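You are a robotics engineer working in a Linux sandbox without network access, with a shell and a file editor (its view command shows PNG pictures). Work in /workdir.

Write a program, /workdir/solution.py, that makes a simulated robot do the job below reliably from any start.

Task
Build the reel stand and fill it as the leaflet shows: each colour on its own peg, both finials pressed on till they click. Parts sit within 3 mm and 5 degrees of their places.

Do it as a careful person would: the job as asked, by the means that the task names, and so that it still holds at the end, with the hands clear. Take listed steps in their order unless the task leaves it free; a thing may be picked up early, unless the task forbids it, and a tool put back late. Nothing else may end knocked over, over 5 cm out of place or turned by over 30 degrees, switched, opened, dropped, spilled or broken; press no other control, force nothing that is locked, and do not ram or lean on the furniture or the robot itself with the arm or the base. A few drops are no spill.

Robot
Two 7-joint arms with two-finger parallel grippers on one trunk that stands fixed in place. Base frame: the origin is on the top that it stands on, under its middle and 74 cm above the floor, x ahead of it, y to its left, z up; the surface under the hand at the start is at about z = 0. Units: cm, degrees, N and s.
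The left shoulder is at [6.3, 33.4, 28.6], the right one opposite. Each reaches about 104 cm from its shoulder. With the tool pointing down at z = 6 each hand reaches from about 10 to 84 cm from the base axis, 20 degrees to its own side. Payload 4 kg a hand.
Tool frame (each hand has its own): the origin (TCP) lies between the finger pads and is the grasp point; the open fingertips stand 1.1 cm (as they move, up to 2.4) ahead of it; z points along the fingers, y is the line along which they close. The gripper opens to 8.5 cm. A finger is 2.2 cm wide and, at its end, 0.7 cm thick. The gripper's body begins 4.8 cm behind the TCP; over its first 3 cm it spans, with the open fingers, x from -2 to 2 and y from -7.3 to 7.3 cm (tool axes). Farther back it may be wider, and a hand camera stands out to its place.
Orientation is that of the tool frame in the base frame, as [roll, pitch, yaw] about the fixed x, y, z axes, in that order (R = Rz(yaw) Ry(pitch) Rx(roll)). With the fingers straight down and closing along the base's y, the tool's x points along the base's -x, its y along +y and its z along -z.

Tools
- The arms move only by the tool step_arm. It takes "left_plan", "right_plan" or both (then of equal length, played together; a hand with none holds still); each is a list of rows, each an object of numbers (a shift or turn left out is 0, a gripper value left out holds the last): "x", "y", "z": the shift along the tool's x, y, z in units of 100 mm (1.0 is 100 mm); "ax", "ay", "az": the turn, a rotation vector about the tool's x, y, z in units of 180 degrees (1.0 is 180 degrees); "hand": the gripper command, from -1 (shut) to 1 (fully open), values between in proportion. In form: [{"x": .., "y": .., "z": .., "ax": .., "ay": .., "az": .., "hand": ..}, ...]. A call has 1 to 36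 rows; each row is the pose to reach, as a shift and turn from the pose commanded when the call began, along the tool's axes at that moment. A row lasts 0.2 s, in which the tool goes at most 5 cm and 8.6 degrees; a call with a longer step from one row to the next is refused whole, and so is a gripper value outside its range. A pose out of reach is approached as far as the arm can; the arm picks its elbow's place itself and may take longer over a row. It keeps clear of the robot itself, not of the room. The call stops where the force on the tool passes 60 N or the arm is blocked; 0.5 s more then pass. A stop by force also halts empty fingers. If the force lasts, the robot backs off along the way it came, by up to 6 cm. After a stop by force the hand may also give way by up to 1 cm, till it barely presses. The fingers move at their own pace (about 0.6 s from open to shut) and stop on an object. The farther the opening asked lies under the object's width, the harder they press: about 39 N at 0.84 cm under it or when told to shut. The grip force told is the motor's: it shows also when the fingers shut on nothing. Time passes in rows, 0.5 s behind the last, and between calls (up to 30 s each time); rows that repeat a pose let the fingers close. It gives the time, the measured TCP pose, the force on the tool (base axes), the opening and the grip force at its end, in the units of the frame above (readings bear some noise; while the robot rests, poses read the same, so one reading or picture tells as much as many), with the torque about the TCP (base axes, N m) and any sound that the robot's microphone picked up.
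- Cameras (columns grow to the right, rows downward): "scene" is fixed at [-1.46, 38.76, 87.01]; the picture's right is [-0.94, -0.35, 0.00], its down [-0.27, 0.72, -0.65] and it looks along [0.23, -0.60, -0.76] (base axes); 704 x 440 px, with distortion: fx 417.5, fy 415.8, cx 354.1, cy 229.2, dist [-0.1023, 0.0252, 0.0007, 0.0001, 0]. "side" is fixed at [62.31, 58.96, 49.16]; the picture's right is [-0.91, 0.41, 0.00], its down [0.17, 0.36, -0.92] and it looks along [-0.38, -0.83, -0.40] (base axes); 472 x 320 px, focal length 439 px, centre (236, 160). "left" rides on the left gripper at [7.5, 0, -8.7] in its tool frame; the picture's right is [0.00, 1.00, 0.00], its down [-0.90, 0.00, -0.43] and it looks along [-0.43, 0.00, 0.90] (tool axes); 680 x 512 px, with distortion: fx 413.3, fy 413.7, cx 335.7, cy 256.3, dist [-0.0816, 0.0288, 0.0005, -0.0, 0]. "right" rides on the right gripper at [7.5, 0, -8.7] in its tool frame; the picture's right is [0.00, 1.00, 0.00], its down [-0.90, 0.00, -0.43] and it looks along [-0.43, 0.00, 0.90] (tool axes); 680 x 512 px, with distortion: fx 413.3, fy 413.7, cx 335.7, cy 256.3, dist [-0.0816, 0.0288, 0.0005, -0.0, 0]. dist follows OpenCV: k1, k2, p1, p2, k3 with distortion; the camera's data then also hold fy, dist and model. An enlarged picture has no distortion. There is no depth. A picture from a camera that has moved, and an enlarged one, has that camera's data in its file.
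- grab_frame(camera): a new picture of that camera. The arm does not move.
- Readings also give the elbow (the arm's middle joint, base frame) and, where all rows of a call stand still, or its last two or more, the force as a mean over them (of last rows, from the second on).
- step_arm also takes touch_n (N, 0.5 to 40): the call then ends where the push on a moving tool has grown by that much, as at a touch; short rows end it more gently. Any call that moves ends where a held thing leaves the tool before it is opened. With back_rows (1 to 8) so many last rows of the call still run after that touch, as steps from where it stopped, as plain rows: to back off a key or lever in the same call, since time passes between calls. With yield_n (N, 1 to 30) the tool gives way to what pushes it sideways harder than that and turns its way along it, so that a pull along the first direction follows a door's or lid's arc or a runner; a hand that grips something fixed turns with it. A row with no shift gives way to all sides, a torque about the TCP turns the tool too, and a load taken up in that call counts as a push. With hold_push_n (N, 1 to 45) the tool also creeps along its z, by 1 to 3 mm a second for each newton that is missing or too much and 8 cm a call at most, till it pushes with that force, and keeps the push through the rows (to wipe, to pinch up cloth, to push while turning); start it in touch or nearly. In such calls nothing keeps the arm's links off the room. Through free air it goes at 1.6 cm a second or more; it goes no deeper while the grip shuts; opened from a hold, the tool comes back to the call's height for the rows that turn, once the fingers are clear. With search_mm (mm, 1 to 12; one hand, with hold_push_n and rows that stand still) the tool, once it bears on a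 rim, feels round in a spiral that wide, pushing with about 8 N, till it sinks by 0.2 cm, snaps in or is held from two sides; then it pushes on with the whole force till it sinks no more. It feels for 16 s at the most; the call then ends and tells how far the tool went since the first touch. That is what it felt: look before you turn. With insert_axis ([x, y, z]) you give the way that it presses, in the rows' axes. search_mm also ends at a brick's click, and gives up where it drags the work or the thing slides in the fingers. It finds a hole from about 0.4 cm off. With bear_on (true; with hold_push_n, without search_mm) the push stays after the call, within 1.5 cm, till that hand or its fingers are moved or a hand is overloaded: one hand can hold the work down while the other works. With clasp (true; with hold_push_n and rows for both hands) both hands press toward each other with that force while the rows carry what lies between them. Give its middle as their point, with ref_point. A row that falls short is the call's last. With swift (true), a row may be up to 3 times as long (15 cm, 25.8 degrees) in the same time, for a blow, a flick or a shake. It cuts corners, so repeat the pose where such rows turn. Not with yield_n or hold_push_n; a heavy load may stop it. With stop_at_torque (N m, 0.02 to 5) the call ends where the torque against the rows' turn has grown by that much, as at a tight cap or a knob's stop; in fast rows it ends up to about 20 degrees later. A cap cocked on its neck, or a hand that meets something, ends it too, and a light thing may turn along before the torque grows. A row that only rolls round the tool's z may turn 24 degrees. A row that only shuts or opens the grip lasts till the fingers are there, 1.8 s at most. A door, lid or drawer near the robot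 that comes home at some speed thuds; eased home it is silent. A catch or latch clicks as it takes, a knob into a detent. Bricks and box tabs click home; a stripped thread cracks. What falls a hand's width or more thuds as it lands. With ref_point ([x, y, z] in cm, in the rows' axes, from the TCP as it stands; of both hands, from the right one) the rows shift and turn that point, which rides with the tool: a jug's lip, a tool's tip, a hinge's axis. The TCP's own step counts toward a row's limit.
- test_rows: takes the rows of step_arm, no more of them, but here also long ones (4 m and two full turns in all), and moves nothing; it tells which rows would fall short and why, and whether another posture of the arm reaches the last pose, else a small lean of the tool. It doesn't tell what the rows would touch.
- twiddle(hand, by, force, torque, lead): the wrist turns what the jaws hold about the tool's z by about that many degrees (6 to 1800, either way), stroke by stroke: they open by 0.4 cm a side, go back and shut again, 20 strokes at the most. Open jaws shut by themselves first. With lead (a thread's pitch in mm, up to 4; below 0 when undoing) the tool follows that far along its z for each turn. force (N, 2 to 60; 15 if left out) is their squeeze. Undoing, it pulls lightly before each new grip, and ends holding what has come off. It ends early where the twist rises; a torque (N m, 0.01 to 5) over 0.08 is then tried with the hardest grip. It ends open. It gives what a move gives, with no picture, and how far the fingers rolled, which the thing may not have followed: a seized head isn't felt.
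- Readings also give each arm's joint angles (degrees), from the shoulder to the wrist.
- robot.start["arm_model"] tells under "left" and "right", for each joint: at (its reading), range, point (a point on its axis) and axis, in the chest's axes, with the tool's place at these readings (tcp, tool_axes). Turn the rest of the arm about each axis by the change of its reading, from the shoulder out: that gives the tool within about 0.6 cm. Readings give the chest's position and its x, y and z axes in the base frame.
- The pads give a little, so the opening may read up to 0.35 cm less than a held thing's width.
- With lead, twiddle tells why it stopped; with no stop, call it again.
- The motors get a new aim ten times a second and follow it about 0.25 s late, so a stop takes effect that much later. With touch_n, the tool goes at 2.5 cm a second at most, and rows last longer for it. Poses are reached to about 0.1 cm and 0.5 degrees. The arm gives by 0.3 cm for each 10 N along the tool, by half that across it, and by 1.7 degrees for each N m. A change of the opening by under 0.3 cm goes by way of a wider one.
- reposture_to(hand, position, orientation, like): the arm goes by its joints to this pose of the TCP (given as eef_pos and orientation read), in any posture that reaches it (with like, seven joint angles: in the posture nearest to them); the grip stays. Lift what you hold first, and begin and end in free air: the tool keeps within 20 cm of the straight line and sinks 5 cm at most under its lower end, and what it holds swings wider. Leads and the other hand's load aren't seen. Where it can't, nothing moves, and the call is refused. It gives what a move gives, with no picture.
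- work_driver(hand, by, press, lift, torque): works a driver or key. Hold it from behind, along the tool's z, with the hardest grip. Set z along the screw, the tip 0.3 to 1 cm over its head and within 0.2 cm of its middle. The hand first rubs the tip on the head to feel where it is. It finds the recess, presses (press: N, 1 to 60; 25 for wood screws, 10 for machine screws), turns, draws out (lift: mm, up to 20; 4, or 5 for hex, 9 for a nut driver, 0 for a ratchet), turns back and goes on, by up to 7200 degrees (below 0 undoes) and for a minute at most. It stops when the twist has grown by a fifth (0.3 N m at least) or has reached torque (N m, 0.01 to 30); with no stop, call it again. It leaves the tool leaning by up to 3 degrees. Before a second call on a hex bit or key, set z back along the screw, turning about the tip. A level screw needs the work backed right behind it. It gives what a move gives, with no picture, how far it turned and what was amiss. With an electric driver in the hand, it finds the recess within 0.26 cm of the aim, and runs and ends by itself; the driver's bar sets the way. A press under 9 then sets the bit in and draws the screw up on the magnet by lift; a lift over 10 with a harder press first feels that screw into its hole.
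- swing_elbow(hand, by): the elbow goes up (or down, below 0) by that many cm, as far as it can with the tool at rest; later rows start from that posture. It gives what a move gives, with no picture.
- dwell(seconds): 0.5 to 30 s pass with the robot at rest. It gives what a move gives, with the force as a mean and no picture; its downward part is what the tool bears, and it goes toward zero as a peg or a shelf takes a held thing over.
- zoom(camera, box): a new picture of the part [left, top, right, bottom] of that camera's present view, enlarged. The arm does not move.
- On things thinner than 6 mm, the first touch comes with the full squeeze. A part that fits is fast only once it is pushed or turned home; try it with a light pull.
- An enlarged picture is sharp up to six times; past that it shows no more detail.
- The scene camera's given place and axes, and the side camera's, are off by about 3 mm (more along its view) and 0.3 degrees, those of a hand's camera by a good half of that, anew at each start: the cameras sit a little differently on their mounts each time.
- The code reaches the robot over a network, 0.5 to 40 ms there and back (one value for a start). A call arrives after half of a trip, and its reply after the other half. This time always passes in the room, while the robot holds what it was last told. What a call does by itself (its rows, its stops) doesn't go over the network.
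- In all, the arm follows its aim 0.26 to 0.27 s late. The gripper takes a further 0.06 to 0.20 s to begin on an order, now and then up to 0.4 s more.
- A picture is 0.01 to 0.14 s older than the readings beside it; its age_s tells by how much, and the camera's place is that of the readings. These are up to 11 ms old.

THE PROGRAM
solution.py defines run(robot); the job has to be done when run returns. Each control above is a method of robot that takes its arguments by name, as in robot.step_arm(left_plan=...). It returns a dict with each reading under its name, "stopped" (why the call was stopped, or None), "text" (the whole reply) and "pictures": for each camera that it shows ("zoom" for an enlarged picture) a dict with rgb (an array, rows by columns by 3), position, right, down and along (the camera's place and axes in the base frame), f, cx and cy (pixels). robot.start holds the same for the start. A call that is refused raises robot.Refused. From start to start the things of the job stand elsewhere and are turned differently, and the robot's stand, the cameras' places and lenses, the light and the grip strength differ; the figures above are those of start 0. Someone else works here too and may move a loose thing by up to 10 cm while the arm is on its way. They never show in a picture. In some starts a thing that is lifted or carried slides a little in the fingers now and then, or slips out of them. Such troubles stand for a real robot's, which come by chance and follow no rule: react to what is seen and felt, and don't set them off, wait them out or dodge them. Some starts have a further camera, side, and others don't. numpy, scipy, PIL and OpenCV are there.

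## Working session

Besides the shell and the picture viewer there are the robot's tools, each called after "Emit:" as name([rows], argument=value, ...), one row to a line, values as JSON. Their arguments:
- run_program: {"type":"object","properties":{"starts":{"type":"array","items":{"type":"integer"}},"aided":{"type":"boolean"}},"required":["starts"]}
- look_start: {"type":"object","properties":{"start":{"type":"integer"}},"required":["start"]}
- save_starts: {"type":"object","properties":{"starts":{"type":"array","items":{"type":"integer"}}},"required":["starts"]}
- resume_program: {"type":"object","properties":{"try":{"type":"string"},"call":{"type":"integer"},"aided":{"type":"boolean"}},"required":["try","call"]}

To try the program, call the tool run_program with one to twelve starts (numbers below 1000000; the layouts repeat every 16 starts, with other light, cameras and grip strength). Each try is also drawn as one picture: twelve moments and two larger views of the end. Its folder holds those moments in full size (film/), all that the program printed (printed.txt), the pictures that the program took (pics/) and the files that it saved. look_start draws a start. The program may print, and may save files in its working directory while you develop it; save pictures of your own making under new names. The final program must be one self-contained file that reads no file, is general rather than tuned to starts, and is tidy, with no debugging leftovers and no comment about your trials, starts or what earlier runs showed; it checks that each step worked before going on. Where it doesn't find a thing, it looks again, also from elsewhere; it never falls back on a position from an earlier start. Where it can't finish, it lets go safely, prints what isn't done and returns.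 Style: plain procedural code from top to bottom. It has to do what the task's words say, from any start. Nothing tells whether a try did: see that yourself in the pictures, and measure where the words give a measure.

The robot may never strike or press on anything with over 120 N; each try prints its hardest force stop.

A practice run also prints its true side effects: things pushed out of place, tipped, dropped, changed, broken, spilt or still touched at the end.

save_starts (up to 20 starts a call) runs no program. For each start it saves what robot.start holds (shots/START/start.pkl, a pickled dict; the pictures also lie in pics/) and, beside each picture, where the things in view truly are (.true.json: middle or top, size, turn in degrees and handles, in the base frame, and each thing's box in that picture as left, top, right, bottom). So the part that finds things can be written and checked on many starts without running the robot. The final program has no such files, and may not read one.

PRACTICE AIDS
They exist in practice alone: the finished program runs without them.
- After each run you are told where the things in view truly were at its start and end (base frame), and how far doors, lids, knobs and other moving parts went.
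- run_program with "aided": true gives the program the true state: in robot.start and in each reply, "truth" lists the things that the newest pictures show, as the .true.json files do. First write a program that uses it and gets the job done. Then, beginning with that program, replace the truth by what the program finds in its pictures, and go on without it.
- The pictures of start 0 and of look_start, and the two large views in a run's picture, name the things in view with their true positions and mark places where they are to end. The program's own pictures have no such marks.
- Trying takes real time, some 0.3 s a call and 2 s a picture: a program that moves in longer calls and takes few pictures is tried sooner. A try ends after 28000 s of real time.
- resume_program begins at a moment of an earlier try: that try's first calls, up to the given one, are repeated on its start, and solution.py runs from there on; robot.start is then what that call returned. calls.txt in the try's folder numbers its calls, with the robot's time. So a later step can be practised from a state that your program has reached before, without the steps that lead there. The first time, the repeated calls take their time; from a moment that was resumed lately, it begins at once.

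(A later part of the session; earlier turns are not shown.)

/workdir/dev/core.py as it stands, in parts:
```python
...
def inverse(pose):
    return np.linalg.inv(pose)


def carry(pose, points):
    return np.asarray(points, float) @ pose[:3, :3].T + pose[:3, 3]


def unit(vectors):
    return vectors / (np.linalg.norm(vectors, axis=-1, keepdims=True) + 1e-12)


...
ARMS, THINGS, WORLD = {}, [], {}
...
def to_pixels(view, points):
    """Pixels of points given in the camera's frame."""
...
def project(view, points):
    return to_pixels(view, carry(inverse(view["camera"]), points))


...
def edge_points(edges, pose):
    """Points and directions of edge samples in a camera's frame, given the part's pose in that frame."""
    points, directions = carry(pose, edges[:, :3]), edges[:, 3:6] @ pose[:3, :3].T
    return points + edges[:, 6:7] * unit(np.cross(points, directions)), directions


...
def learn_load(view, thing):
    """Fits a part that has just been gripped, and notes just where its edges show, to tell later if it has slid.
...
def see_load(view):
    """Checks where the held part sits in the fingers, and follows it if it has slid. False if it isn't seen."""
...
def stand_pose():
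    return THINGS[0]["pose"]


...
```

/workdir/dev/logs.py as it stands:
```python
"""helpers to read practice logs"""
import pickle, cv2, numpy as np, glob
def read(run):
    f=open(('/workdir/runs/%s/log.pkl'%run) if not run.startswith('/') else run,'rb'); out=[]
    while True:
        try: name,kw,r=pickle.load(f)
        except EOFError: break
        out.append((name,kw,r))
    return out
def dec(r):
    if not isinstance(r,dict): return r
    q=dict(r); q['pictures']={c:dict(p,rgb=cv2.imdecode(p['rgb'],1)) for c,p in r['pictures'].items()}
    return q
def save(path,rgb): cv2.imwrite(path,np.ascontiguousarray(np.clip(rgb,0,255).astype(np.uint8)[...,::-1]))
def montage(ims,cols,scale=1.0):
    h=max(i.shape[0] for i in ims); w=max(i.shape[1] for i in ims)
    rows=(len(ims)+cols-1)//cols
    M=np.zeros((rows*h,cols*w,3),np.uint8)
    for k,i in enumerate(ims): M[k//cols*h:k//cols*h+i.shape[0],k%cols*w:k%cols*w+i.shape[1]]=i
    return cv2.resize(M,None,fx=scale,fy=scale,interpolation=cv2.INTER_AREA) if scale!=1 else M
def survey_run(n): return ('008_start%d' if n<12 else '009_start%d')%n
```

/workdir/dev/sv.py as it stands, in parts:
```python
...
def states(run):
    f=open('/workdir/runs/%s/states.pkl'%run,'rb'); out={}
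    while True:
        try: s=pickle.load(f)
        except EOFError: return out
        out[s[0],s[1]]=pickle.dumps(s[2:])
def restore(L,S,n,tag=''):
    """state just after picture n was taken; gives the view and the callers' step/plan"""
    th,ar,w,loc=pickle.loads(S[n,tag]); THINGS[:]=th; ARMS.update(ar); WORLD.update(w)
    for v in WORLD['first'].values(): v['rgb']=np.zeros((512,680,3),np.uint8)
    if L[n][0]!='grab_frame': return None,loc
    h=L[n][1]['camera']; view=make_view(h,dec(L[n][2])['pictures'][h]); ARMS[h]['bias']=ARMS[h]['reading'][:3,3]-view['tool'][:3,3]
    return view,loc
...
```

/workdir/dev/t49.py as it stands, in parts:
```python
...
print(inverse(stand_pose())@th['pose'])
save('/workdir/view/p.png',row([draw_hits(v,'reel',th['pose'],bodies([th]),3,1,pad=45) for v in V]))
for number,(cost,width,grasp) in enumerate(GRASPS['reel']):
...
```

Emit:
run_program(starts=[112,113,114,115,116,117,118,119])

```text
start 112: the program ran to its end; ended at 1225 s after 915 calls; force stops 0; side effects: none; picture: runs/016_start112/film.png
truly, at the start (base frame, cm): reel stand base middle [26.8, -25.7, 0.9], turned 168.0 degrees; stepped cheek middle [30.9, -41.3, 8.4], turned -94.0 degrees; stepped cheek middle [23.4, -50.6, 8.4], turned -87.0 degrees; peg rail middle [38.9, -7.5, 2.2], turned 1.0 degrees; peg rail middle [29.5, -0.3, 2.2], turned -5.0 degrees; peg rail middle [32.9, 13.0, 2.2], turned -163.0 degrees; white thread reel middle [6.0, -56.4, 2.2], turned 30.0 degrees; grey thread reel middle [43.9, -50.8, 2.2], turned 35.0 degrees; brown thread reel middle [36.2, -65.6, 2.2], turned -59.0 degrees; black thread reel middle [36.8, -59.2, 2.2], turned -106.0 degrees; teal thread reel middle [50.8, -58.8, 2.2],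 turned -6.0 degrees; blue thread reel middle [45.3, -42.9, 2.2], turned 86.0 degrees; purple thread reel middle [27.3, -61.2, 2.2], turned 65.0 degrees; pink thread reel middle [13.6, -42.6, 2.2], turned -99.0 degrees; red thread reel middle [19.3, -57.9, 2.2], turned 148.0 degrees; orange thread reel middle [51.9, -50.8, 2.2], turned 90.0 degrees
truly, at the end (base frame, cm): reel stand base middle [26.8, -25.7, 0.9], turned 168.0 degrees; stepped cheek middle [37.1, -27.9, 9.4], turned -12.0 degrees; stepped cheek middle [16.5, -23.5, 9.4], turned -12.0 degrees; peg rail middle [27.7, -21.8, 10.8], turned -12.0 degrees; peg rail middle [26.5, -26.7, 8.3], turned -12.0 degrees; peg rail middle [25.5, -31.6, 5.8], turned 168.0 degrees; white thread reel middle [18.8, -30.2, 7.0], turned 107.0 degrees; grey thread reel middle [23.2, -31.1, 7.0], turned -82.0 degrees; brown thread reel middle [27.7, -32.1, 7.0], turned 4.0 degrees; black thread reel middle [32.3, -33.1, 7.0], turned -119.0 degrees; teal thread reel middle [19.7, -25.3, 9.5], turned 178.0 degrees; blue thread reel middle [24.3, -26.3, 9.5], turned -17.0 degrees; purple thread reel middle [28.7, -27.3, 9.5], turned 128.0 degrees; pink thread reel middle [33.2, -28.2, 9.5], turned -96.0 degrees; red thread reel middle [21.1, -20.3, 12.0], turned 150.0 degrees; orange thread reel middle [25.5, -21.2, 12.0], turned 138.0 degrees
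The reel stand is built and filled.
real 1213 s, cpu 87 s

start 113: the program ran to its end; ended at 1163 s after 853 calls; force stops 0; side effects: none; picture: runs/016_start113/film.png
truly, at the start (base frame, cm): reel stand base middle [25.7, -27.7, 0.9], turned 6.0 degrees; stepped cheek middle [30.9, -42.5, 8.4], turned -92.0 degrees; stepped cheek middle [27.5, -48.8, 8.4], turned -96.0 degrees; peg rail middle [29.9, -9.4, 2.2], turned 2.0 degrees; peg rail middle [42.3, 0.7, 2.2], turned -9.0 degrees; peg rail middle [16.7, 11.4, 2.2], turned -5.0 degrees; white thread reel middle [27.3, -57.3, 2.2], turned -84.0 degrees; grey thread reel middle [22.1, -58.0, 2.2], turned -132.0 degrees; brown thread reel middle [49.4, -71.5, 2.2], turned 91.0 degrees; black thread reel middle [46.4, -61.0, 2.2], turned -31.0 degrees; teal thread reel middle [1.5, -40.6, 2.2], turned -72.0 degrees; blue thread reel middle [17.6, -66.0, 2.2], turned 24.0 degrees; purple thread reel middle [28.6, -67.0, 2.2], turned -87.0 degrees; pink thread reel middle [39.1, -60.7, 2.2], turned 68.0 degrees; red thread reel middle [12.9, -43.6, 2.2], turned 123.0 degrees; orange thread reel middle [30.8, -77.0, 2.2], turned -159.0 degrees
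truly, at the end (base frame, cm): reel stand base middle [25.6, -27.6, 0.9], turned 6.0 degrees; stepped cheek middle [36.1, -26.4, 9.4], turned 6.0 degrees; stepped cheek middle [15.2, -28.8, 9.4], turned 6.0 degrees; peg rail middle [25.2, -23.6, 10.8], turned 7.0 degrees; peg rail middle [26.3, -33.7, 5.8], turned 6.0 degrees; peg rail middle [25.8, -28.6, 8.3], turned 7.0 degrees; white thread reel middle [19.5, -34.4, 7.0], turned -138.0 degrees; grey thread reel middle [24.0, -33.9, 7.0], turned -110.0 degrees; brown thread reel middle [28.6, -33.4, 7.0], turned -83.0 degrees; black thread reel middle [33.2, -32.8, 7.0], turned -70.0 degrees; teal thread reel middle [19.0, -29.5, 9.5], turned -6.0 degrees; blue thread reel middle [23.6, -28.9, 9.5], turned 15.0 degrees; purple thread reel middle [28.2, -28.4, 9.5], turned -5.0 degrees; pink thread reel middle [32.8, -27.9, 9.5], turned 74.0 degrees; red thread reel middle [18.5, -24.4, 12.0], turned -156.0 degrees; orange thread reel middle [22.9, -23.9, 12.0], turned 164.0 degrees
The reel stand is built and filled.
real 1185 s, cpu 87 s

start 114: the program ran to its end; ended at 1305 s after 924 calls; force stops 0; side effects: none; picture: runs/016_start114/film.png
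truly, at the start (base frame, cm): reel stand base middle [30.9, 6.4, 0.9], turned -81.0 degrees; stepped cheek middle [24.7, -10.1, 8.4], turned -88.0 degrees; stepped cheek middle [31.4, -18.8, 8.4], turned -91.0 degrees; peg rail middle [33.1, 25.1, 2.2], turned -2.0 degrees; peg rail middle [31.3, 31.9, 2.2], turned -3.0 degrees; peg rail middle [30.3, 38.1, 2.2], turned -1.0 degrees; white thread reel middle [45.9, -31.3, 2.2], turned 89.0 degrees; grey thread reel middle [38.9, -38.8, 2.2], turned -85.0 degrees; brown thread reel middle [6.8, -7.7, 2.2], turned -23.0 degrees; black thread reel middle [35.5, -46.8, 2.2], turned -159.0 degrees; teal thread reel middle [56.8, -21.7, 2.2], turned 166.0 degrees; blue thread reel middle [32.8, -25.8, 2.2], turned 31.0 degrees; purple thread reel middle [37.4, -12.6, 2.2], turned 104.0 degrees; pink thread reel middle [20.6, -31.6, 2.2], turned 141.0 degrees; red thread reel middle [63.3, -20.8, 2.2], turned 25.0 degrees; orange thread reel middle [11.6, -13.1, 2.2], turned -173.0 degrees
truly, at the end (base frame, cm): reel stand base middle [30.9, 6.5, 0.9], turned -81.0 degrees; stepped cheek middle [29.3, 16.9, 9.4], turned -81.0 degrees; stepped cheek middle [32.5, -3.9, 9.4], turned -81.0 degrees; peg rail middle [25.1, 5.6, 5.8], turned -81.0 degrees; peg rail middle [29.9, 6.4, 8.3], turned 99.0 degrees; peg rail middle [35.0, 7.0, 10.8], turned -81.0 degrees; white thread reel middle [24.1, 12.4, 7.0], turned 113.0 degrees; grey thread reel middle [24.8, 7.8, 7.0], turned -92.0 degrees; brown thread reel middle [25.5, 3.2, 7.0], turned 121.0 degrees; black thread reel middle [26.1, -1.3, 7.0], turned -74.0 degrees; teal thread reel middle [28.9, 13.2, 9.5], turned -170.0 degrees; blue thread reel middle [29.6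, 8.6, 9.5], turned -169.0 degrees; purple thread reel middle [30.3, 4.1, 9.5], turned -173.0 degrees; pink thread reel middle [31.0, -0.4, 9.5], turned -75.0 degrees; red thread reel middle [34.0, 13.8, 12.0], turned 139.0 degrees; orange thread reel middle [34.6, 9.3, 12.0], turned -165.0 degrees
The reel stand is built and filled.
real 1306 s, cpu 93 s

start 115: the program ran to its end; ended at 1651 s after 1187 calls; force stops 0; side effects: none; picture: runs/016_start115/film.png
truly, at the start (base frame, cm): reel stand base middle [30.4, -2.6, 0.9], turned -90.0 degrees; stepped cheek middle [35.5, -19.7, 8.4], turned -97.0 degrees; stepped cheek middle [22.6, -27.6, 8.4], turned -81.0 degrees; peg rail middle [30.6, 13.7, 2.2], turned 0.0 degrees; peg rail middle [28.4, 22.3, 2.2], turned 12.0 degrees; peg rail middle [30.2, 36.4, 2.2], turned -170.0 degrees; white thread reel middle [56.9, -28.8, 2.2], turned -17.0 degrees; grey thread reel middle [35.1, -29.4, 2.2], turned -39.0 degrees; brown thread reel middle [6.2, -14.9, 2.2], turned 110.0 degrees; black thread reel middle [57.5, -42.8, 2.2], turned -174.0 degrees; teal thread reel middle [46.2, -54.5, 2.2], turned -10.0 degrees; blue thread reel middle [41.0, -27.8, 2.2], turned -45.0 degrees; purple thread reel middle [16.8, -35.4, 2.2], turned 87.0 degrees; pink thread reel middle [14.9, -16.4, 2.2], turned 109.0 degrees; red thread reel middle [23.4, -39.9, 2.2], turned -92.0 degrees; orange thread reel middle [27.2, -48.7, 2.2], turned 17.0 degrees
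truly, at the end (base frame, cm): reel stand base middle [30.4, -2.6, 0.9], turned -90.0 degrees; stepped cheek middle [30.4, 7.9, 9.4], turned -90.0 degrees; stepped cheek middle [30.4, -13.0, 9.4], turned -90.0 degrees; peg rail middle [34.4, -2.6, 10.8], turned -90.0 degrees; peg rail middle [29.4, -2.5, 8.3], turned -90.0 degrees; peg rail middle [24.4, -2.5, 5.8], turned 90.0 degrees; white thread reel middle [24.4, 4.4, 7.0], turned 43.0 degrees; grey thread reel middle [24.5, -0.2, 7.0], turned -130.0 degrees; brown thread reel middle [24.5, -4.8, 7.0], turned -40.0 degrees; black thread reel middle [24.4, -9.4, 7.0], turned -115.0 degrees; teal thread reel middle [29.5, 4.4, 9.5], turned 18.0 degrees; blue thread reel middle [29.4, -0.2, 9.5], turned -32.0 degrees; purple thread reel middle [29.4, -4.8, 9.5], turned -78.0 degrees; pink thread reel middle [29.3, -9.5, 9.5], turned 34.0 degrees; red thread reel middle [34.5, 4.3, 12.0], turned -107.0 degrees; orange thread reel middle [34.5, -0.3, 12.0], turned -13.0 degrees
The reel stand is built and filled.
real 1667 s, cpu 153 s

start 116: the program ran to its end; ended at 1284 s after 937 calls; force stops 0; side effects: none; picture: runs/016_start116/film.png
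truly, at the start (base frame, cm): reel stand base middle [24.8, -34.1, 0.9], turned -79.0 degrees; stepped cheek middle [28.4, -52.0, 8.4], turned -95.0 degrees; stepped cheek middle [28.6, -57.1, 8.4], turned -90.0 degrees; peg rail middle [35.9, -15.9, 2.2], turned 3.0 degrees; peg rail middle [54.1, -9.1, 2.2], turned -177.0 degrees; peg rail middle [18.8, 2.1, 2.2], turned -169.0 degrees; white thread reel middle [32.4, -83.2, 2.2], turned 64.0 degrees; grey thread reel middle [47.1, -74.7, 2.2], turned 31.0 degrees; brown thread reel middle [41.7, -45.4, 2.2], turned 94.0 degrees; black thread reel middle [47.8, -58.8, 2.2], turned 142.0 degrees; teal thread reel middle [11.2, -83.4, 2.2], turned -106.0 degrees; blue thread reel middle [1.5, -63.9, 2.2], turned -113.0 degrees; purple thread reel middle [26.2, -73.9, 2.2], turned -149.0 degrees; pink thread reel middle [42.5, -54.0, 2.2], turned 176.0 degrees; red thread reel middle [41.3, -64.9, 2.2], turned -160.0 degrees; orange thread reel middle [29.6, -63.5, 2.2], turned 91.0 degrees
truly, at the end (base frame, cm): reel stand base middle [24.8, -34.1, 0.9], turned -79.0 degrees; stepped cheek middle [22.7, -23.8, 9.4], turned 101.0 degrees; stepped cheek middle [26.8, -44.4, 9.4], turned 101.0 degrees; peg rail middle [30.7, -33.0, 5.8], turned -79.0 degrees; peg rail middle [20.9, -35.0, 10.8], turned 101.0 degrees; peg rail middle [25.7, -34.0, 8.3], turned 101.0 degrees; white thread reel middle [32.1, -39.8, 7.0], turned 60.0 degrees; grey thread reel middle [31.2, -35.3, 7.0], turned 117.0 degrees; brown thread reel middle [30.3, -30.8, 7.0], turned 61.0 degrees; black thread reel middle [29.5, -26.2, 7.0], turned 63.0 degrees; teal thread reel middle [27.1, -40.8, 9.5], turned -80.0 degrees; blue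 thread reel middle [26.1, -36.2, 9.5], turned -42.0 degrees; purple thread reel middle [25.2, -31.8, 9.5], turned -108.0 degrees; pink thread reel middle [24.5, -27.2, 9.5], turned -112.0 degrees; red thread reel middle [22.2, -41.7, 12.0], turned -118.0 degrees; orange thread reel middle [21.4, -37.3, 12.0], turned 86.0 degrees
The reel stand is built and filled.
real 1271 s, cpu 89 s

start 117: the program ran to its end; ended at 1477 s after 1048 calls; force stops 0; side effects: none; picture: runs/016_start117/film.png
truly, at the start (base frame, cm): reel stand base middle [29.2, 4.4, 0.9], turned -94.0 degrees; stepped cheek middle [28.1, -12.8, 8.4], turned -86.0 degrees; stepped cheek middle [28.2, -18.5, 8.4], turned -91.0 degrees; peg rail middle [27.7, 21.6, 2.2], turned 0.0 degrees; peg rail middle [31.5, 29.2, 2.2], turned 5.0 degrees; peg rail middle [30.5, 37.6, 2.2], turned 3.0 degrees; white thread reel middle [47.9, -37.2, 2.2], turned 51.0 degrees; grey thread reel middle [43.2, -12.7, 2.2], turned 93.0 degrees; brown thread reel middle [23.9, -29.2, 2.2], turned 44.0 degrees; black thread reel middle [57.0, -31.6, 2.2], turned 141.0 degrees; teal thread reel middle [54.5, -20.2, 2.2], turned 143.0 degrees; blue thread reel middle [30.9, -24.1, 2.2], turned 92.0 degrees; purple thread reel middle [13.7, -26.1, 2.2], turned 61.0 degrees; pink thread reel middle [11.9, -3.5, 2.2], turned 144.0 degrees; red thread reel middle [12.3, -12.2, 2.2], turned -14.0 degrees; orange thread reel middle [30.6, -35.0, 2.2], turned 137.0 degrees
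truly, at the end (base frame, cm): reel stand base middle [26.4, 4.4, 0.9], turned -95.0 degrees; stepped cheek middle [27.3, 14.8, 9.4], turned -95.0 degrees; stepped cheek middle [25.5, -6.1, 9.4], turned -95.0 degrees; peg rail middle [30.4, 4.0, 10.8], turned -95.0 degrees; peg rail middle [20.4, 4.9, 5.8], turned 85.0 degrees; peg rail middle [25.4, 4.4, 8.3], turned -95.0 degrees; white thread reel middle [21.1, 11.8, 7.0], turned 61.0 degrees; grey thread reel middle [20.6, 7.2, 7.0], turned 99.0 degrees; brown thread reel middle [20.2, 2.7, 7.0], turned 167.0 degrees; black thread reel middle [19.8, -1.9, 7.0], turned -179.0 degrees; teal thread reel middle [26.0, 11.3, 9.5], turned 168.0 degrees; blue thread reel middle [25.6, 6.7, 9.5], turned 177.0 degrees; purple thread reel middle [25.2, 2.1, 9.5], turned -94.0 degrees; pink thread reel middle [24.8, -2.5, 9.5], turned 48.0 degrees; red thread reel middle [31.0, 10.9, 12.0], turned 57.0 degrees; orange thread reel middle [30.6, 6.2, 12.0], turned 150.0 degrees
A part slipped out of the left hand at the step: middle rail.
The reel stand is built and filled.
real 1433 s, cpu 141 s

start 118: the program ran to its end; ended at 1349 s after 983 calls; force stops 0; side effects: none; picture: runs/016_start118/film.png
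truly, at the start (base frame, cm): reel stand base middle [26.7, -31.1, 0.9], turned 91.0 degrees; stepped cheek middle [32.9, -47.5, 8.4], turned -90.0 degrees; stepped cheek middle [28.2, -52.8, 8.4], turned -100.0 degrees; peg rail middle [25.3, -10.2, 2.2], turned 2.0 degrees; peg rail middle [36.9, -3.7, 2.2], turned 4.0 degrees; peg rail middle [29.1, 4.6, 2.2], turned 10.0 degrees; white thread reel middle [16.8, -60.1, 2.2], turned 94.0 degrees; grey thread reel middle [11.8, -64.7, 2.2], turned -66.0 degrees; brown thread reel middle [48.9, -30.1, 2.2], turned 16.0 degrees; black thread reel middle [56.9, -61.4, 2.2], turned -108.0 degrees; teal thread reel middle [51.3, -62.0, 2.2], turned 16.0 degrees; blue thread reel middle [33.7, -76.3, 2.2], turned -71.0 degrees; purple thread reel middle [32.6, -59.2, 2.2], turned -128.0 degrees; pink thread reel middle [40.9, -60.9, 2.2], turned 101.0 degrees; red thread reel middle [5.1, -65.9, 2.2], turned 66.0 degrees; orange thread reel middle [26.0, -62.7, 2.2], turned 85.0 degrees
truly, at the end (base frame, cm): reel stand base middle [26.7, -31.1, 0.9], turned 91.0 degrees; stepped cheek middle [26.4, -20.6, 9.4], turned 92.0 degrees; stepped cheek middle [26.9, -41.6, 9.4], turned 92.0 degrees; peg rail middle [22.7, -31.2, 10.8], turned -89.0 degrees; peg rail middle [27.6, -31.1, 8.3], turned 91.0 degrees; peg rail middle [32.7, -31.0, 5.8], turned 92.0 degrees; white thread reel middle [32.9, -38.0, 7.0], turned 177.0 degrees; grey thread reel middle [32.7, -33.4, 7.0], turned 40.0 degrees; brown thread reel middle [32.6, -28.8, 7.0], turned -65.0 degrees; black thread reel middle [32.5, -24.2, 7.0], turned -31.0 degrees; teal thread reel middle [27.8, -38.0, 9.5], turned -133.0 degrees; blue thread reel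 middle [27.8, -33.3, 9.5], turned 135.0 degrees; purple thread reel middle [27.6, -28.7, 9.5], turned -36.0 degrees; pink thread reel middle [27.4, -24.1, 9.5], turned -168.0 degrees; red thread reel middle [22.8, -38.0, 12.0], turned 172.0 degrees; orange thread reel middle [22.7, -33.5, 12.0], turned 117.0 degrees
A part slipped out of the right hand at the step: white reel.
The reel stand is built and filled.
real 1344 s, cpu 112 s

start 119: the program ran to its end; ended at 1280 s after 918 calls; force stops 0; side effects: none; picture: runs/016_start119/film.png
truly, at the start (base frame, cm): reel stand base middle [25.6, -34.3, 0.9], turned -99.0 degrees; stepped cheek middle [30.0, -52.1, 8.4], turned -93.0 degrees; stepped cheek middle [31.4, -57.3, 8.4], turned -85.0 degrees; peg rail middle [32.4, -15.2, 2.2], turned 1.0 degrees; peg rail middle [30.9, -8.6, 2.2], turned 1.0 degrees; peg rail middle [49.0, -0.9, 2.2], turned 170.0 degrees; white thread reel middle [13.1, -61.9, 2.2], turned 128.0 degrees; grey thread reel middle [26.3, -67.8, 2.2], turned 48.0 degrees; brown thread reel middle [39.8, -77.7, 2.2], turned 127.0 degrees; black thread reel middle [45.2, -79.7, 2.2], turned 178.0 degrees; teal thread reel middle [6.7, -48.7, 2.2], turned -179.0 degrees; blue thread reel middle [33.8, -84.9, 2.2], turned 148.0 degrees; purple thread reel middle [26.6, -73.8, 2.2], turned 52.0 degrees; pink thread reel middle [10.3, -78.8, 2.2], turned 66.0 degrees; red thread reel middle [38.3, -64.6, 2.2], turned -2.0 degrees; orange thread reel middle [42.3, -71.1, 2.2], turned 86.0 degrees
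truly, at the end (base frame, cm): reel stand base middle [25.6, -34.3, 0.9], turned -99.0 degrees; stepped cheek middle [27.3, -23.9, 9.4], turned 81.0 degrees; stepped cheek middle [24.0, -44.6, 9.4], turned 81.0 degrees; peg rail middle [21.7, -33.6, 10.8], turned -99.0 degrees; peg rail middle [26.7, -34.3, 8.3], turned 81.0 degrees; peg rail middle [31.6, -35.1, 5.8], turned 81.0 degrees; white thread reel middle [30.6, -41.9, 7.0], turned 179.0 degrees; grey thread reel middle [31.3, -37.4, 7.0], turned 129.0 degrees; brown thread reel middle [32.0, -32.9, 7.0], turned -77.0 degrees; black thread reel middle [32.7, -28.4, 7.0], turned -101.0 degrees; teal thread reel middle [25.7, -41.1, 9.5], turned -113.0 degrees; blue thread reel middle [26.3, -36.5, 9.5], turned -41.0 degrees; purple thread reel middle [27.1, -32.0, 9.5], turned 162.0 degrees; pink thread reel middle [27.8, -27.4, 9.5], turned 177.0 degrees; red thread reel middle [20.7, -40.4, 12.0], turned 18.0 degrees; orange thread reel middle [21.4, -35.8, 12.0], turned 92.0 degrees
The reel stand is built and filled.
real 1284 s, cpu 93 s
```

```bash
cd /workdir/dev && cp ../solution.py sol_016.py && cp -r ../src src_016; ls ../runs/016_start112 ../runs/016_start112/film; cat st.py; python3 st.py 016_start11{2,3,4,5,6,7,8,9} | cut -c1-220
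```

```text
../runs/016_start112:
calls.txt
film
film.png
log.pkl
pics
printed.txt
solution.py
states.pkl
trace.txt

../runs/016_start112/film:
00_0s.png
01_35s.png
02_80s.png
03_117s.png
04_191s.png
05_303s.png
06_421s.png
07_641s.png
08_751s.png
09_880s.png
10_1082s.png
11_1225s.png
"""st.py run... [-a]: one line per STEP (only eventful ones unless -a)"""
import sys,re
ALL='-a' in sys.argv
for run in [a for a in sys.argv[1:] if a[0]!='-']:
    n=0; cur=''; odd=False; out=[]
    def flush():
        if cur and (odd or ALL): out.append(cur)
    for l in open('/workdir/runs/%s/trace.txt'%run):
        m=re.match(r'(\d+) ',l)
        if m: n=int(m.group(1))
        w=l.split(); add=''
        if l.startswith('   # STEP'):
            flush()
            m=re.match(r"   # STEP (\w+) (\w+) (\w+) \('\w+', (\d+)\) (.*)",l); cur='%d %s %s %s%s'%(n,m.group(1),m.group(2)[:3],m.group(3)[0],m.group(4)); odd=m.group(1)=='shift'
            if odd:
                v=[[float(x) for x in g.split()] for g in re.findall(r'\[([^\]]*)\]',m.group(5))]; cur+=' (%.0f,%.0f,%.1f|%.1f,%.1f,%.1f)>(%.0f,%.0f|%.0f)'%(*v[0],*v[1],*v[2][:2],v[3][2])
            cur+=':'
        elif l.startswith('   # left'):
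            odd|=' <' in cur and ' fin ' not in cur; cur+=' <%s %s%s>'%(w[2],w[3],' click' if w[4]=='True' else '')
        elif l.startswith('   # seated'):
            m=re.search(r'\] (-?[\d.]+) \[.*\] ([\d.]+) (\d+)',l); cur+=' S%s/%s/%s'%m.groups(); odd|=float(m.group(1))>0.3 or float(m.group(2))<0.6
        elif 'no way' in l: add=' noway'
        elif 'REFUSED' in l: add=' REFUSED@%d'%n
        elif 'left the tool' in l: add=' SLIP@%d'%n
        elif l.startswith('   # DROP'): add=' DROP@%d'%n
        elif l.startswith('   # SKIP'): add=' SKIP@%d'%n
        elif l.startswith('   # home'): add=' home'+w[-1]
        elif l.startswith('   # nudge'): add=' nudge@%d'%n
        elif 'feel_for' in l: add=' feel'
        elif 'stopped' in l and 'as much as was asked' not in l: add=' STOP@%d'%n
        elif 'take/glide' in l and 'as was asked' in l: add=' taketouch@%d'%n
        elif l.startswith('   # load'):
            v=[float(x) for x in re.search(r'\[(.*)\]',l).group(1).split()]; d=sum(x*x for x in v[:3])**.5; a=sum(x*x for x in v[3:])**.5
            if d>.12 or a>1.5 or float(w[-3])<.55: add=' L%s>%s(%.2f,%.0f)@%d'%(w[-5],w[-3],d,a,n)
        elif l.startswith('   # stand') and float(w[-2])<0.6 and ' st0' not in cur[-18:]: add=' st%s/%s@%d'%(w[-2],w[-1],n)
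        elif l.startswith('   # found') and ':' in cur and w[2]!='leaflet': cur+=' f:%s%s'%(w[2][:3],w[-1])
        elif l.startswith('   # doubtful') and w[2]!='leaflet': cur+=' ?%s%s'%(w[2][:3],w[-2]); odd|=float(w[-2])<0.5
        elif 'look_over/look' in l and 'grab' in l: add=' o'
        if 'heard' in l and 'snap' not in l: add+=' '+re.search(r'heard: (\w+)',l).group(1)
        if add: cur+=add; odd=True
    flush(); print('==',run); print('\n'.join(re.sub(r'( noway){2,}',lambda m:' noway*%d'%(len(m.group(0))//6),o)[:500] for o in out))
== 016_start112
 o o o o o o o o o
107 left che r9: <0.02 0.04> S0.40/0.90/167
145 right che r1: L0.51>0.75(0.10,2)@166 <-0.03 0.00> S0.07/0.94/234
222 middle rai r2: L0.54>0.86(0.10,2)@246 <0.03 0.04> S-0.08/0.96/264
489 blue ree r3: ?ree0.01 f:ree0.70
828 right fin r0: <-0.04 -0.04 click> S-0.06/0.91/60 o o o
== 016_start113
 o o o o o o o o o
122 right che r1: L0.57>0.68(0.12,0)@154 <-0.00 0.08> S0.05/0.94/216
763 right fin r0: <-0.08 -0.08 click> S-0.02/0.83/60 o o o
== 016_start114
 o o o o o o o o o
809 left fin r0: L0.84>0.89(0.00,2)@829 L0.71>0.87(0.13,2)@838 <0.03 0.03 click> S-0.17/0.95/58
842 right fin r4: <-0.04 -0.04 click> S-0.21/0.94/62 o o o
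== 016_start115
 o o o o o o o o o
102 left che r0: <0.26 0.31> S0.64/0.88/202 o o o f:che0.75 home0.10
844 top bar r5: L0.44>0.64(0.32,4)@863 st0.33/546@863 L0.34>0.64(0.11,3)@867 L0.48>0.69(0.08,2)@872 <2.53 3.20> L0.66>0.71(0.18,0)@881 L0.67>0.72(0.21,0)@886 <3.00 3.08> L0.61>0.67(0.81,1)@891 L0.39>0.78(0.39,2)@895 st0.
955 top bar r1: L0.45>0.70(1.04,2)@974 L0.69>0.78(0.49,1)@978 L0.73>0.87(0.20,1)@987 <1.77 1.88> L0.44>0.83(0.11,3)@990 <0.95 1.89> L0.71>0.75(0.30,1)@995 st0.59/275@999 <1.81 2.15> L0.49>0.74(0.10,3)@1007 <0.69 2.41> L0
1060 left fin r1: L0.71>0.77(0.03,4)@1094 <0.91 0.91> feel L0.64>0.72(0.37,10)@1098 <0.15 0.17 click> st0.33/493@1102 S-0.14/0.84/59
1102 right fin r6: ?fin0.24 f:fin0.75 st0.33/701@1131 <1.00 1.00> feel L0.33>0.60(0.62,8)@1140 <-0.20 -0.20 click> S-0.19/1.00/51 o st0.38/862@1162 o o st0.28/1209@1176
== 016_start116
 o o o o o o o o o
153 right che r22: L0.51>0.77(0.12,0)@178 <-0.10 -0.07> S0.15/0.91/131
813 left fin r0: L0.81>0.86(0.02,4)@840 <0.02 0.02 click> S-0.02/0.88/58
849 right fin r2: L0.80>0.87(0.01,2)@882 <-0.05 -0.05 click> S0.01/0.86/60 o o o
== 016_start117
 o o o o o o o o o
96 left che r1: st0.14/98@121 o <0.68 0.99> L0.73>0.77(0.19,2)@155 L0.71>0.78(0.20,1)@159 <0.09 0.09> S0.08/0.93/216
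204 bottom rai r0: <-0.03 0.03> S0.38/0.71/267
243 middle rai l2: SLIP@267 o o o f:rai0.85
669 pink ree l0: <-0.01 -0.01> st0.20/899@704 S-0.06/0.96/130
820 brown ree r5: L0.22>0.83(0.16,0)@845 <0.02 0.03> S0.08/0.93/160
934 left fin r0: L0.77>0.80(0.04,2)@964 L0.61>0.80(0.12,12)@969 <0.02 0.03 click> S-0.17/0.91/58
973 right fin r0: L0.82>0.90(0.03,2)@1003 <-0.07 -0.07 click> S-0.21/0.92/58 o st0.39/1028@1024 o o
== 016_start118
 o o o o o o o o o
615 white ree r0: o o o f:ree0.80
726 brown ree r0: st0.25/424@744 <-0.09 -0.08> S0.09/0.95/150
829 left fin r0: L0.77>0.81(0.03,2)@863 <0.08 0.08 click> S-0.11/0.93/58
867 right fin r2: <-0.03 -0.03 click> S-0.09/0.96/61 o o o
== 016_start119
 o o o o o o o o o
564 pink ree r1: ?ree0.01 f:ree0.67
619 white ree r0: L0.50>0.50(0.00,0)@640 <-0.09 -0.09> S-0.05/0.81/134
832 right fin r2: st0.19/1014@854 <-0.03 -0.03 click> S0.06/0.83/61 o o o
```

View /workdir/runs/016_start116/film.png

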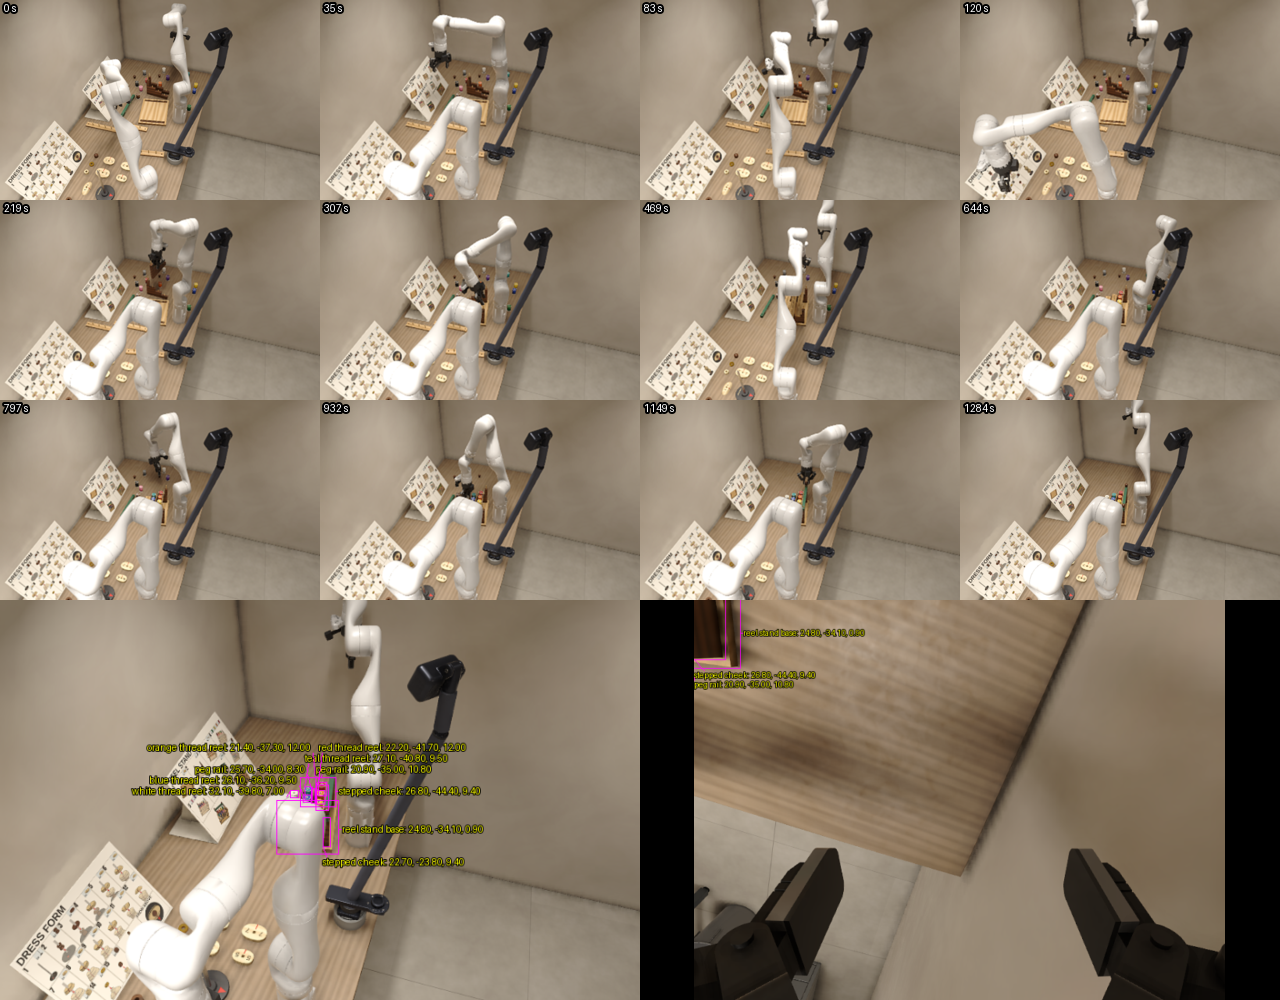

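```bash
cd /workdir/dev && cat > fin.py <<'EOF'
"""fin.py runs...: the stand in the two best of the last three pictures, turned so that its front is down"""
from sv import *
import sys,glob,json
from PIL import Image
ims=[]
for run in sys.argv[1:]:
    L,S=read(run),states(run); calls=[n for n,t in sorted(S) if not t][-3:]; V=[restore(L,S,n)[0] for n in calls]; P=stand_pose()
    V.sort(key=lambda v: carry(inverse(P),v['camera'][:3,3])[1])
    for v in V[:1]:
        eye=v['camera'][:3,3]; c=carry(P,[0,1,9]); z=unit(c-eye); x=unit(P[:3,0]-z*(P[:3,0]@z)); y=np.cross(z,x); f=np.linalg.norm(c-eye)*11.5
        u,w=np.meshgrid(np.arange(400)-200,np.arange(340)-170); pts=eye+(u[...,None]*x+w[...,None]*y)/f+z
        im=cv2.remap(v['rgb'],project(v,pts).astype(np.float32),None,cv2.INTER_CUBIC); cv2.putText(im,run.split('start')[1],(4,18),0,.6,(255,255,0),2); ims.append(im)
save('/workdir/view/p.png',montage(ims,4))
EOF
python3 fin.py 016_start11{2,3,4,5,6,7,8,9}; cat ../runs/016_start112/printed.txt | cut -c1-200; ls ../runs/016_start112/pics | tail -4; ls ../runs/016_start112/pics | wc -l
```

```text
The reel stand is built and filled.
real 1213 s, cpu 87 s
940_right.json
940_right.png
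962_left.json
962_left.png
276
```

View /workdir/view/p.png

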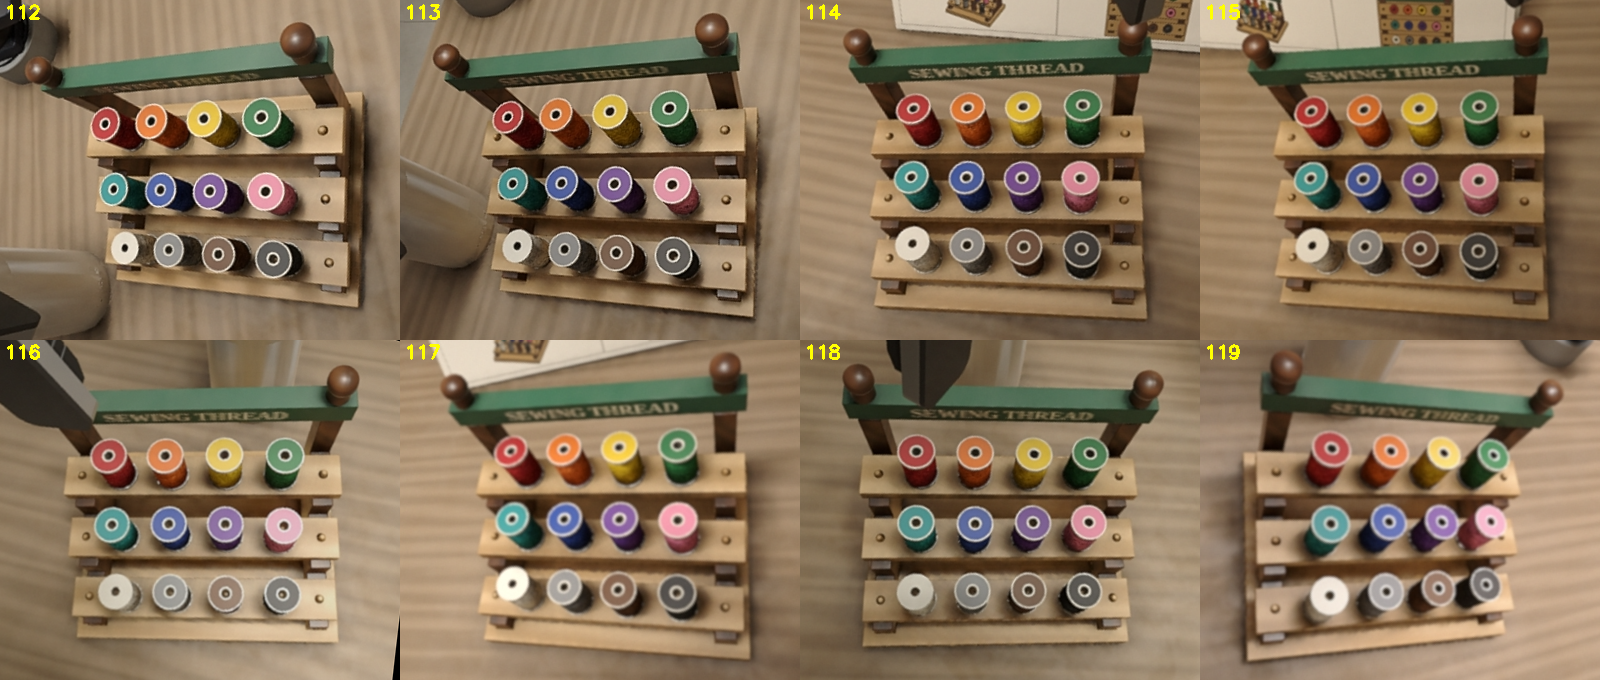

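```bash
cd /workdir/dev && cat tr.py; python3 tr.py 016_start115 850 900 | cut -c1-150
```

```text
"""tr.py run [from [to]] [-c] [-j] : compact trace"""
import sys,re,glob
a=[x for x in sys.argv[1:] if not x.startswith('-')]; only='-c' in sys.argv; J='-j' in sys.argv
lo=int(a[1]) if len(a)>1 else 0; hi=int(a[2]) if len(a)>2 else 1e9; n=0
for l in open('/workdir/runs/%s/trace.txt'%a[0]):
    l=l.rstrip()
    m=re.match(r'(\d+) ',l)
    if m: n=int(m.group(1))
    if not lo<=n<=hi: continue
    k=re.match(r'(.*) (J\[[^\]]*\]) (.*?) ?(\[[\'"].*)?$',l+' ')
    extra=''
    if k:
        extra=(k.group(4) or k.group(3)).strip()
        extra=re.sub(r'stopped in row \d+ \(\w+ hand\): ','STOP ',extra)
        extra=re.sub(r'; the commanded pose (now lies.*?tool got|is now the measured one)','',extra).replace('STOP the force on the tool changed by as much as was asked','TOUCH')
        extra=re.sub(r"'hardest press[^']*', 'stops so far: \d+'",'',extra).replace('[]','')
        l=k.group(1)+(' '+k.group(2) if J else '')+' '+extra
    if m and ('grab_frame' in l or 'look/call' in l) and not extra: continue
    if m and only and extra in('','["TOUCH"]') and 'REFUSED' not in l: continue
    l=l.replace('/follow','').replace('/call','').replace('do_step/','').replace(', ',' '); l=re.sub(r' +',' ',l).replace('[ ','[').replace(' ]',']')
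    print((l if m else '%d'%n+l)[:300])
851 t1208 take r p[43.58 1.08 12.28] F[-0.7 0.0 -0.2] w2.78 g0 
852 t1213 glide r p[43.67 1.0 3.67] F[0.0 0.1 0.0] w2.78 g0 
853 t1214 take/settle r p[43.58 1.04 3.29] F[0.5 0.1 -0.3] w2.78 g0 
854 t1215 set_opening r p[43.59 1.04 3.31] F[-0.2 1.3 0.9] w1.82 g30 
856 # gripped bar 0.53 17
857 t1218 glide r p[43.63 0.98 8.36] F[-0.1 -0.1 -0.4] w1.82 g29 
858 t1219 travel r p[43.65 1.0 12.31] F[0.6 -0.3 -1.5] w1.82 g30 
859 t1221 <genexpr>/settle r p[46.73 6.98 16.25] F[-1.4 -0.2 0.0] w1.82 g30 
860 t1222 <genexpr>/settle r p[41.02 4.39 24.27] F[-0.2 0.3 -0.3] w1.82 g30 
861 t1223 <genexpr>/settle r p[37.88 1.95 26.96] F[0.7 -1.4 -0.5] w1.82 g30 
863 # load [0.05 -0.02 0.32 0.07 -3.67 -0.37] 0.44 True 0.64 21 0
863 # stand [-0.3 -0.18 -0.08] -0.22 [0.01 0.01 0.04 0.05] 0.69 325
863 # stand [-0.28 2.75 0.01] -0.43 [0.01 0.01 0.03 0.05] 0.33 546
863 # carrier [0.02 0.02] -0.07 0.70 46
864 t1226 glide r p[37.69 1.65 22.47] F[1.0 1.0 -0.1] w1.82 g30 
865 t1227 insert/settle r p[37.69 1.56 22.05] F[-0.8 0.2 -0.9] w1.82 g30 
867 # load [-0.08 0.02 -0.08 -0.03 3.4 0.18] 0.34 True 0.64 21 0
867 # stand [-0.02 -0.02 -0.] 0.21 [0.01 0.01 0.02 0.05] 0.73 238
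867 # carrier [0.05 -0.01] -0.05 0.67 45
868 t1230 lower_home/settle r p[37.61 1.79 21.41] F[0.6 0.1 0.0] w1.82 g30 
869 t1231 lower_home/settle r p[37.62 1.77 21.1] F[0.0 -0.3 -0.3] w1.82 g31 
870 t1232 glide r p[37.61 1.78 21.09] F[0.6 0.6 -1.1] w1.82 g30 ["TOUCH"]
872 # load [-0.03 0.02 0.07 -0.01 1.78 0.12] 0.48 True 0.69 21 0
872 # left 2.53 3.20 False
873 t1236 glide r p[37.58 1.79 27.51] F[-0.9 0.8 -0.9] w1.82 g30 
874 t1237 travel r p[37.58 1.79 27.48] F[-0.1 -1.3 -0.6] w1.82 g30 
875 t1238 <genexpr>/settle r p[37.62 1.83 27.07] F[-0.8 0.1 -0.5] w1.82 g30 
877 # load [-0. -0. -0. 0. -0. -0.] 0.77 False 0.77 21 0
877 # stand [-0.03 0.01 -0.09] -0.27 [0.01 0.01 0.03 0.04] 0.77 325
877 # carrier [0.02 0.02] -0.06 0.77 48
878 t1241 glide r p[37.54 1.77 22.45] F[-0.2 0.2 -1.4] w1.82 g30 
879 t1242 insert/settle r p[37.64 1.79 21.96] F[-0.1 -0.5 -0.2] w1.82 g29 
881 # load [0.01 -0.01 -0.18 0.04 -0.23 -0.2] 0.66 True 0.71 21 0
881 # stand [-0.03 0.03 0.01] 0.15 [0.01 0.01 0.02 0.05] 0.73 248
881 # carrier [-0. -0.01] -0.01 0.67 46
882 t1244 lower_home/settle r p[37.53 1.91 21.25] F[0.3 0.1 0.2] w1.82 g30 
883 t1245 lower_home/settle r p[37.59 1.95 21.17] F[-0.2 0.2 3.8] w1.82 g30 
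884 t1246 glide r p[37.6 1.96 21.13] F[0.1 -0.2 0.4] w1.82 g29 ["TOUCH"]
886 # load [-0.01 0.01 0.21 -0.01 -0.07 0.13] 0.67 True 0.72 21 0
886 # left 3.00 3.08 False
887 t1250 glide r p[37.64 1.89 27.1] F[0.0 0.0 -1.0] w1.82 g30 
888 t1251 travel r p[37.64 1.89 27.08] F[-0.3 -0.4 -1.2] w1.82 g29 
889 t1252 <genexpr>/settle r p[37.53 1.82 27.07] F[0.7 0.5 0.5] w1.82 g30 
891 # load [-0.04 -0.03 0.81 0.08 0.3 -0.41] 0.61 True 0.67 21 0
891 # stand [0.01 -0.02 -0.03] -0.08 [0.01 0.01 0.03 0.04] 0.77 316
891 # carrier [0.01 0.02] 0.04 0.69 48
892 t1254 travel r p[37.54 1.82 27.06] F[0.0 1.1 -0.2] w1.82 g30 
893 t1255 <genexpr>/settle r p[37.63 1.7 27.83] F[0.1 0.5 -0.8] w1.82 g29 
895 # load [0.06 -0. 0.39 0.01 -2.34 -0.02] 0.39 True 0.78 21 0
895 # stand [0.01 0.01 0.01] -0.01 [0.01 0.01 0.03 0.04] 0.74 329
895 # stand [0.03 3.46 0.05] -0.11 [0.01 0.01 0.03 0.05] 0.40 493
895 # carrier [0. -0.] -0.04 0.73 48
896 t1258 glide r p[37.69 1.52 23.63] F[0.2 -0.2 -0.6] w1.82 g30 
897 t1259 insert/settle r p[37.67 1.45 23.2] F[0.2 -0.2 -0.7] w1.82 g30 
899 # load [0.31 0.02 -0.89 -0.18 -5.6 0.3] 0.39 True 0.71 21 0
899 # stand [0.01 0. 0.01] 0.12 [0.01 0.01 0.02 0.05] 0.66 281
899 # carrier [0. -0.01] -0.03 0.71 45
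900 t1263 glide r p[37.67 1.53 27.97] F[0.9 0.0 -0.6] w1.82 g30 
```

```bash
cd /workdir/dev && cat > hv.py <<'EOF'
"""hv.py run scale cols calls: pictures with the held part's believed edges after see_load"""
from sv import *
import sys
run=sys.argv[1]; L,S=read(run),states(run); ims=[]; sc=float(sys.argv[2])
for n in map(int,sys.argv[4:]):
    v,loc=restore(L,S,n); th=ARMS[v['hand']]['holds']
    if th is None: th=[t for t in THINGS if t['state']=='loose' and 'in_hand' in t][-1]; learn_load(v,th)
    else: see_load(v)
    im=cv2.resize((255*(v['rgb']/255.)**.7).astype(np.uint8),None,fx=sc,fy=sc,interpolation=cv2.INTER_CUBIC)
    for p in to_pixels(v,edge_points(th['edges'],inverse(v['camera'])@v['tool']@th['in_hand'])[0]): cv2.circle(im,tuple(np.round((p+.5)*sc-.5).astype(int).tolist()),1,(255,255,0),-1)
    cv2.putText(im,str(n),(4,18),0,.6,(255,255,0),2); ims.append(im)
save('/workdir/view/p.png',montage(ims,int(sys.argv[3])))
EOF
grep -E "^(85[0-9]|96[0-9]) .*grab" ../runs/016_start115/trace.txt
```

```text
850 take/look/call grab_frame r
856 take/look/call grab_frame r
961 take/look/call grab_frame r
967 take/look/call grab_frame r
```

```bash
cd /workdir/dev && python3 hv.py 016_start115 1 2 856 872 967 990 >/dev/null; python3 tr.py 016_start115 960 1060 -c | grep -vE "stand|carrier" | cut -c1-150
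```

```text
967 # gripped bar 0.36 36
974 # load [-0.03 -0.02 1.04 0.1 1.62 0.49] 0.45 True 0.70 32 0
978 # load [-0.03 -0. 0.49 -0.04 0.74 -0.26] 0.69 True 0.78 32 0
982 # load [-0. -0. 0. -0. -0. -0.] 0.71 False 0.71 32 0
987 # load [0.02 -0.01 0.2 0.02 -0.56 -0.09] 0.73 True 0.87 32 0
987 # left 1.77 1.88 False
990 # load [-0.1 -0. 0.05 -0.05 2.93 -0.18] 0.44 True 0.83 32 0
990 # left 0.95 1.89 False
995 # load [0.02 -0.01 -0.3 0.06 -0.62 0.12] 0.71 True 0.75 32 0
999 # load [-0. -0. 0. 0. -0. 0.] 0.72 False 0.72 32 0
1004 # load [-0.02 -0. -0.03 -0.01 0.87 0.01] 0.61 True 0.76 32 0
1004 # left 1.81 2.15 False
1007 # load [0.05 0. -0.09 -0.07 3.46 -0.15] 0.49 True 0.74 32 0
1007 # left 0.69 2.41 False
1012 # load [-0.11 -0. 0.08 0.01 -1.33 0.02] 0.46 True 0.66 32 0
1016 # load [0. -0. 0. 0. -0. 0.] 0.72 False 0.72 32 0
1021 # load [-0.01 -0.01 -0.26 0.05 0.35 0.08] 0.48 True 0.72 32 0
1021 # left 2.26 2.36 False
1024 # load [0.06 -0. -0.42 0.01 3.75 0.] 0.45 True 0.71 32 0
1024 # left 1.24 2.84 False
1029 # load [-0.12 -0. 0.08 -0. -1.56 0.04] 0.47 True 0.78 32 0
1033 # load [-0. -0.01 -0.16 0.02 -0.49 0.05] 0.77 True 0.81 32 0
1038 # load [-0.01 -0.01 -0.29 0.05 -0.36 0.13] 0.66 True 0.81 32 0
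1038 # left 2.86 2.90 False
1039 t1436 feel_for_hole r p[37.98 3.28 20.79] F[0.6 0.2 6.7] w1.81 g30 ['the right tool went since the first touch: [0.3 -0.03 -0.06]']
1042 # load [-0.02 -0.02 -0.12 -0.03 1.76 -0.04] 0.41 True 0.79 32 0
1042 # left 2.41 2.94 False
1047 # load [-0.01 -0.01 -0.11 -0.01 -0.43 0.01] 0.73 True 0.80 32 0
1051 # load [0.01 -0.02 0.01 -0.08 0.12 -0.12] 0.78 True 0.81 32 0
1056 # load [-0.01 -0.01 0.2 -0.1 0.47 -0.15] 0.69 True 0.81 31 0
1056 # left -0.60 -0.43 False
1060 # seated top bar [-0.03 0.02 0.13] [-0.19 -0. 0.] 0.17 [0.04 0. 0.25] 0.89 115
1060 # STEP left finial right ('right' 1) [30.3 -41.43] None
```

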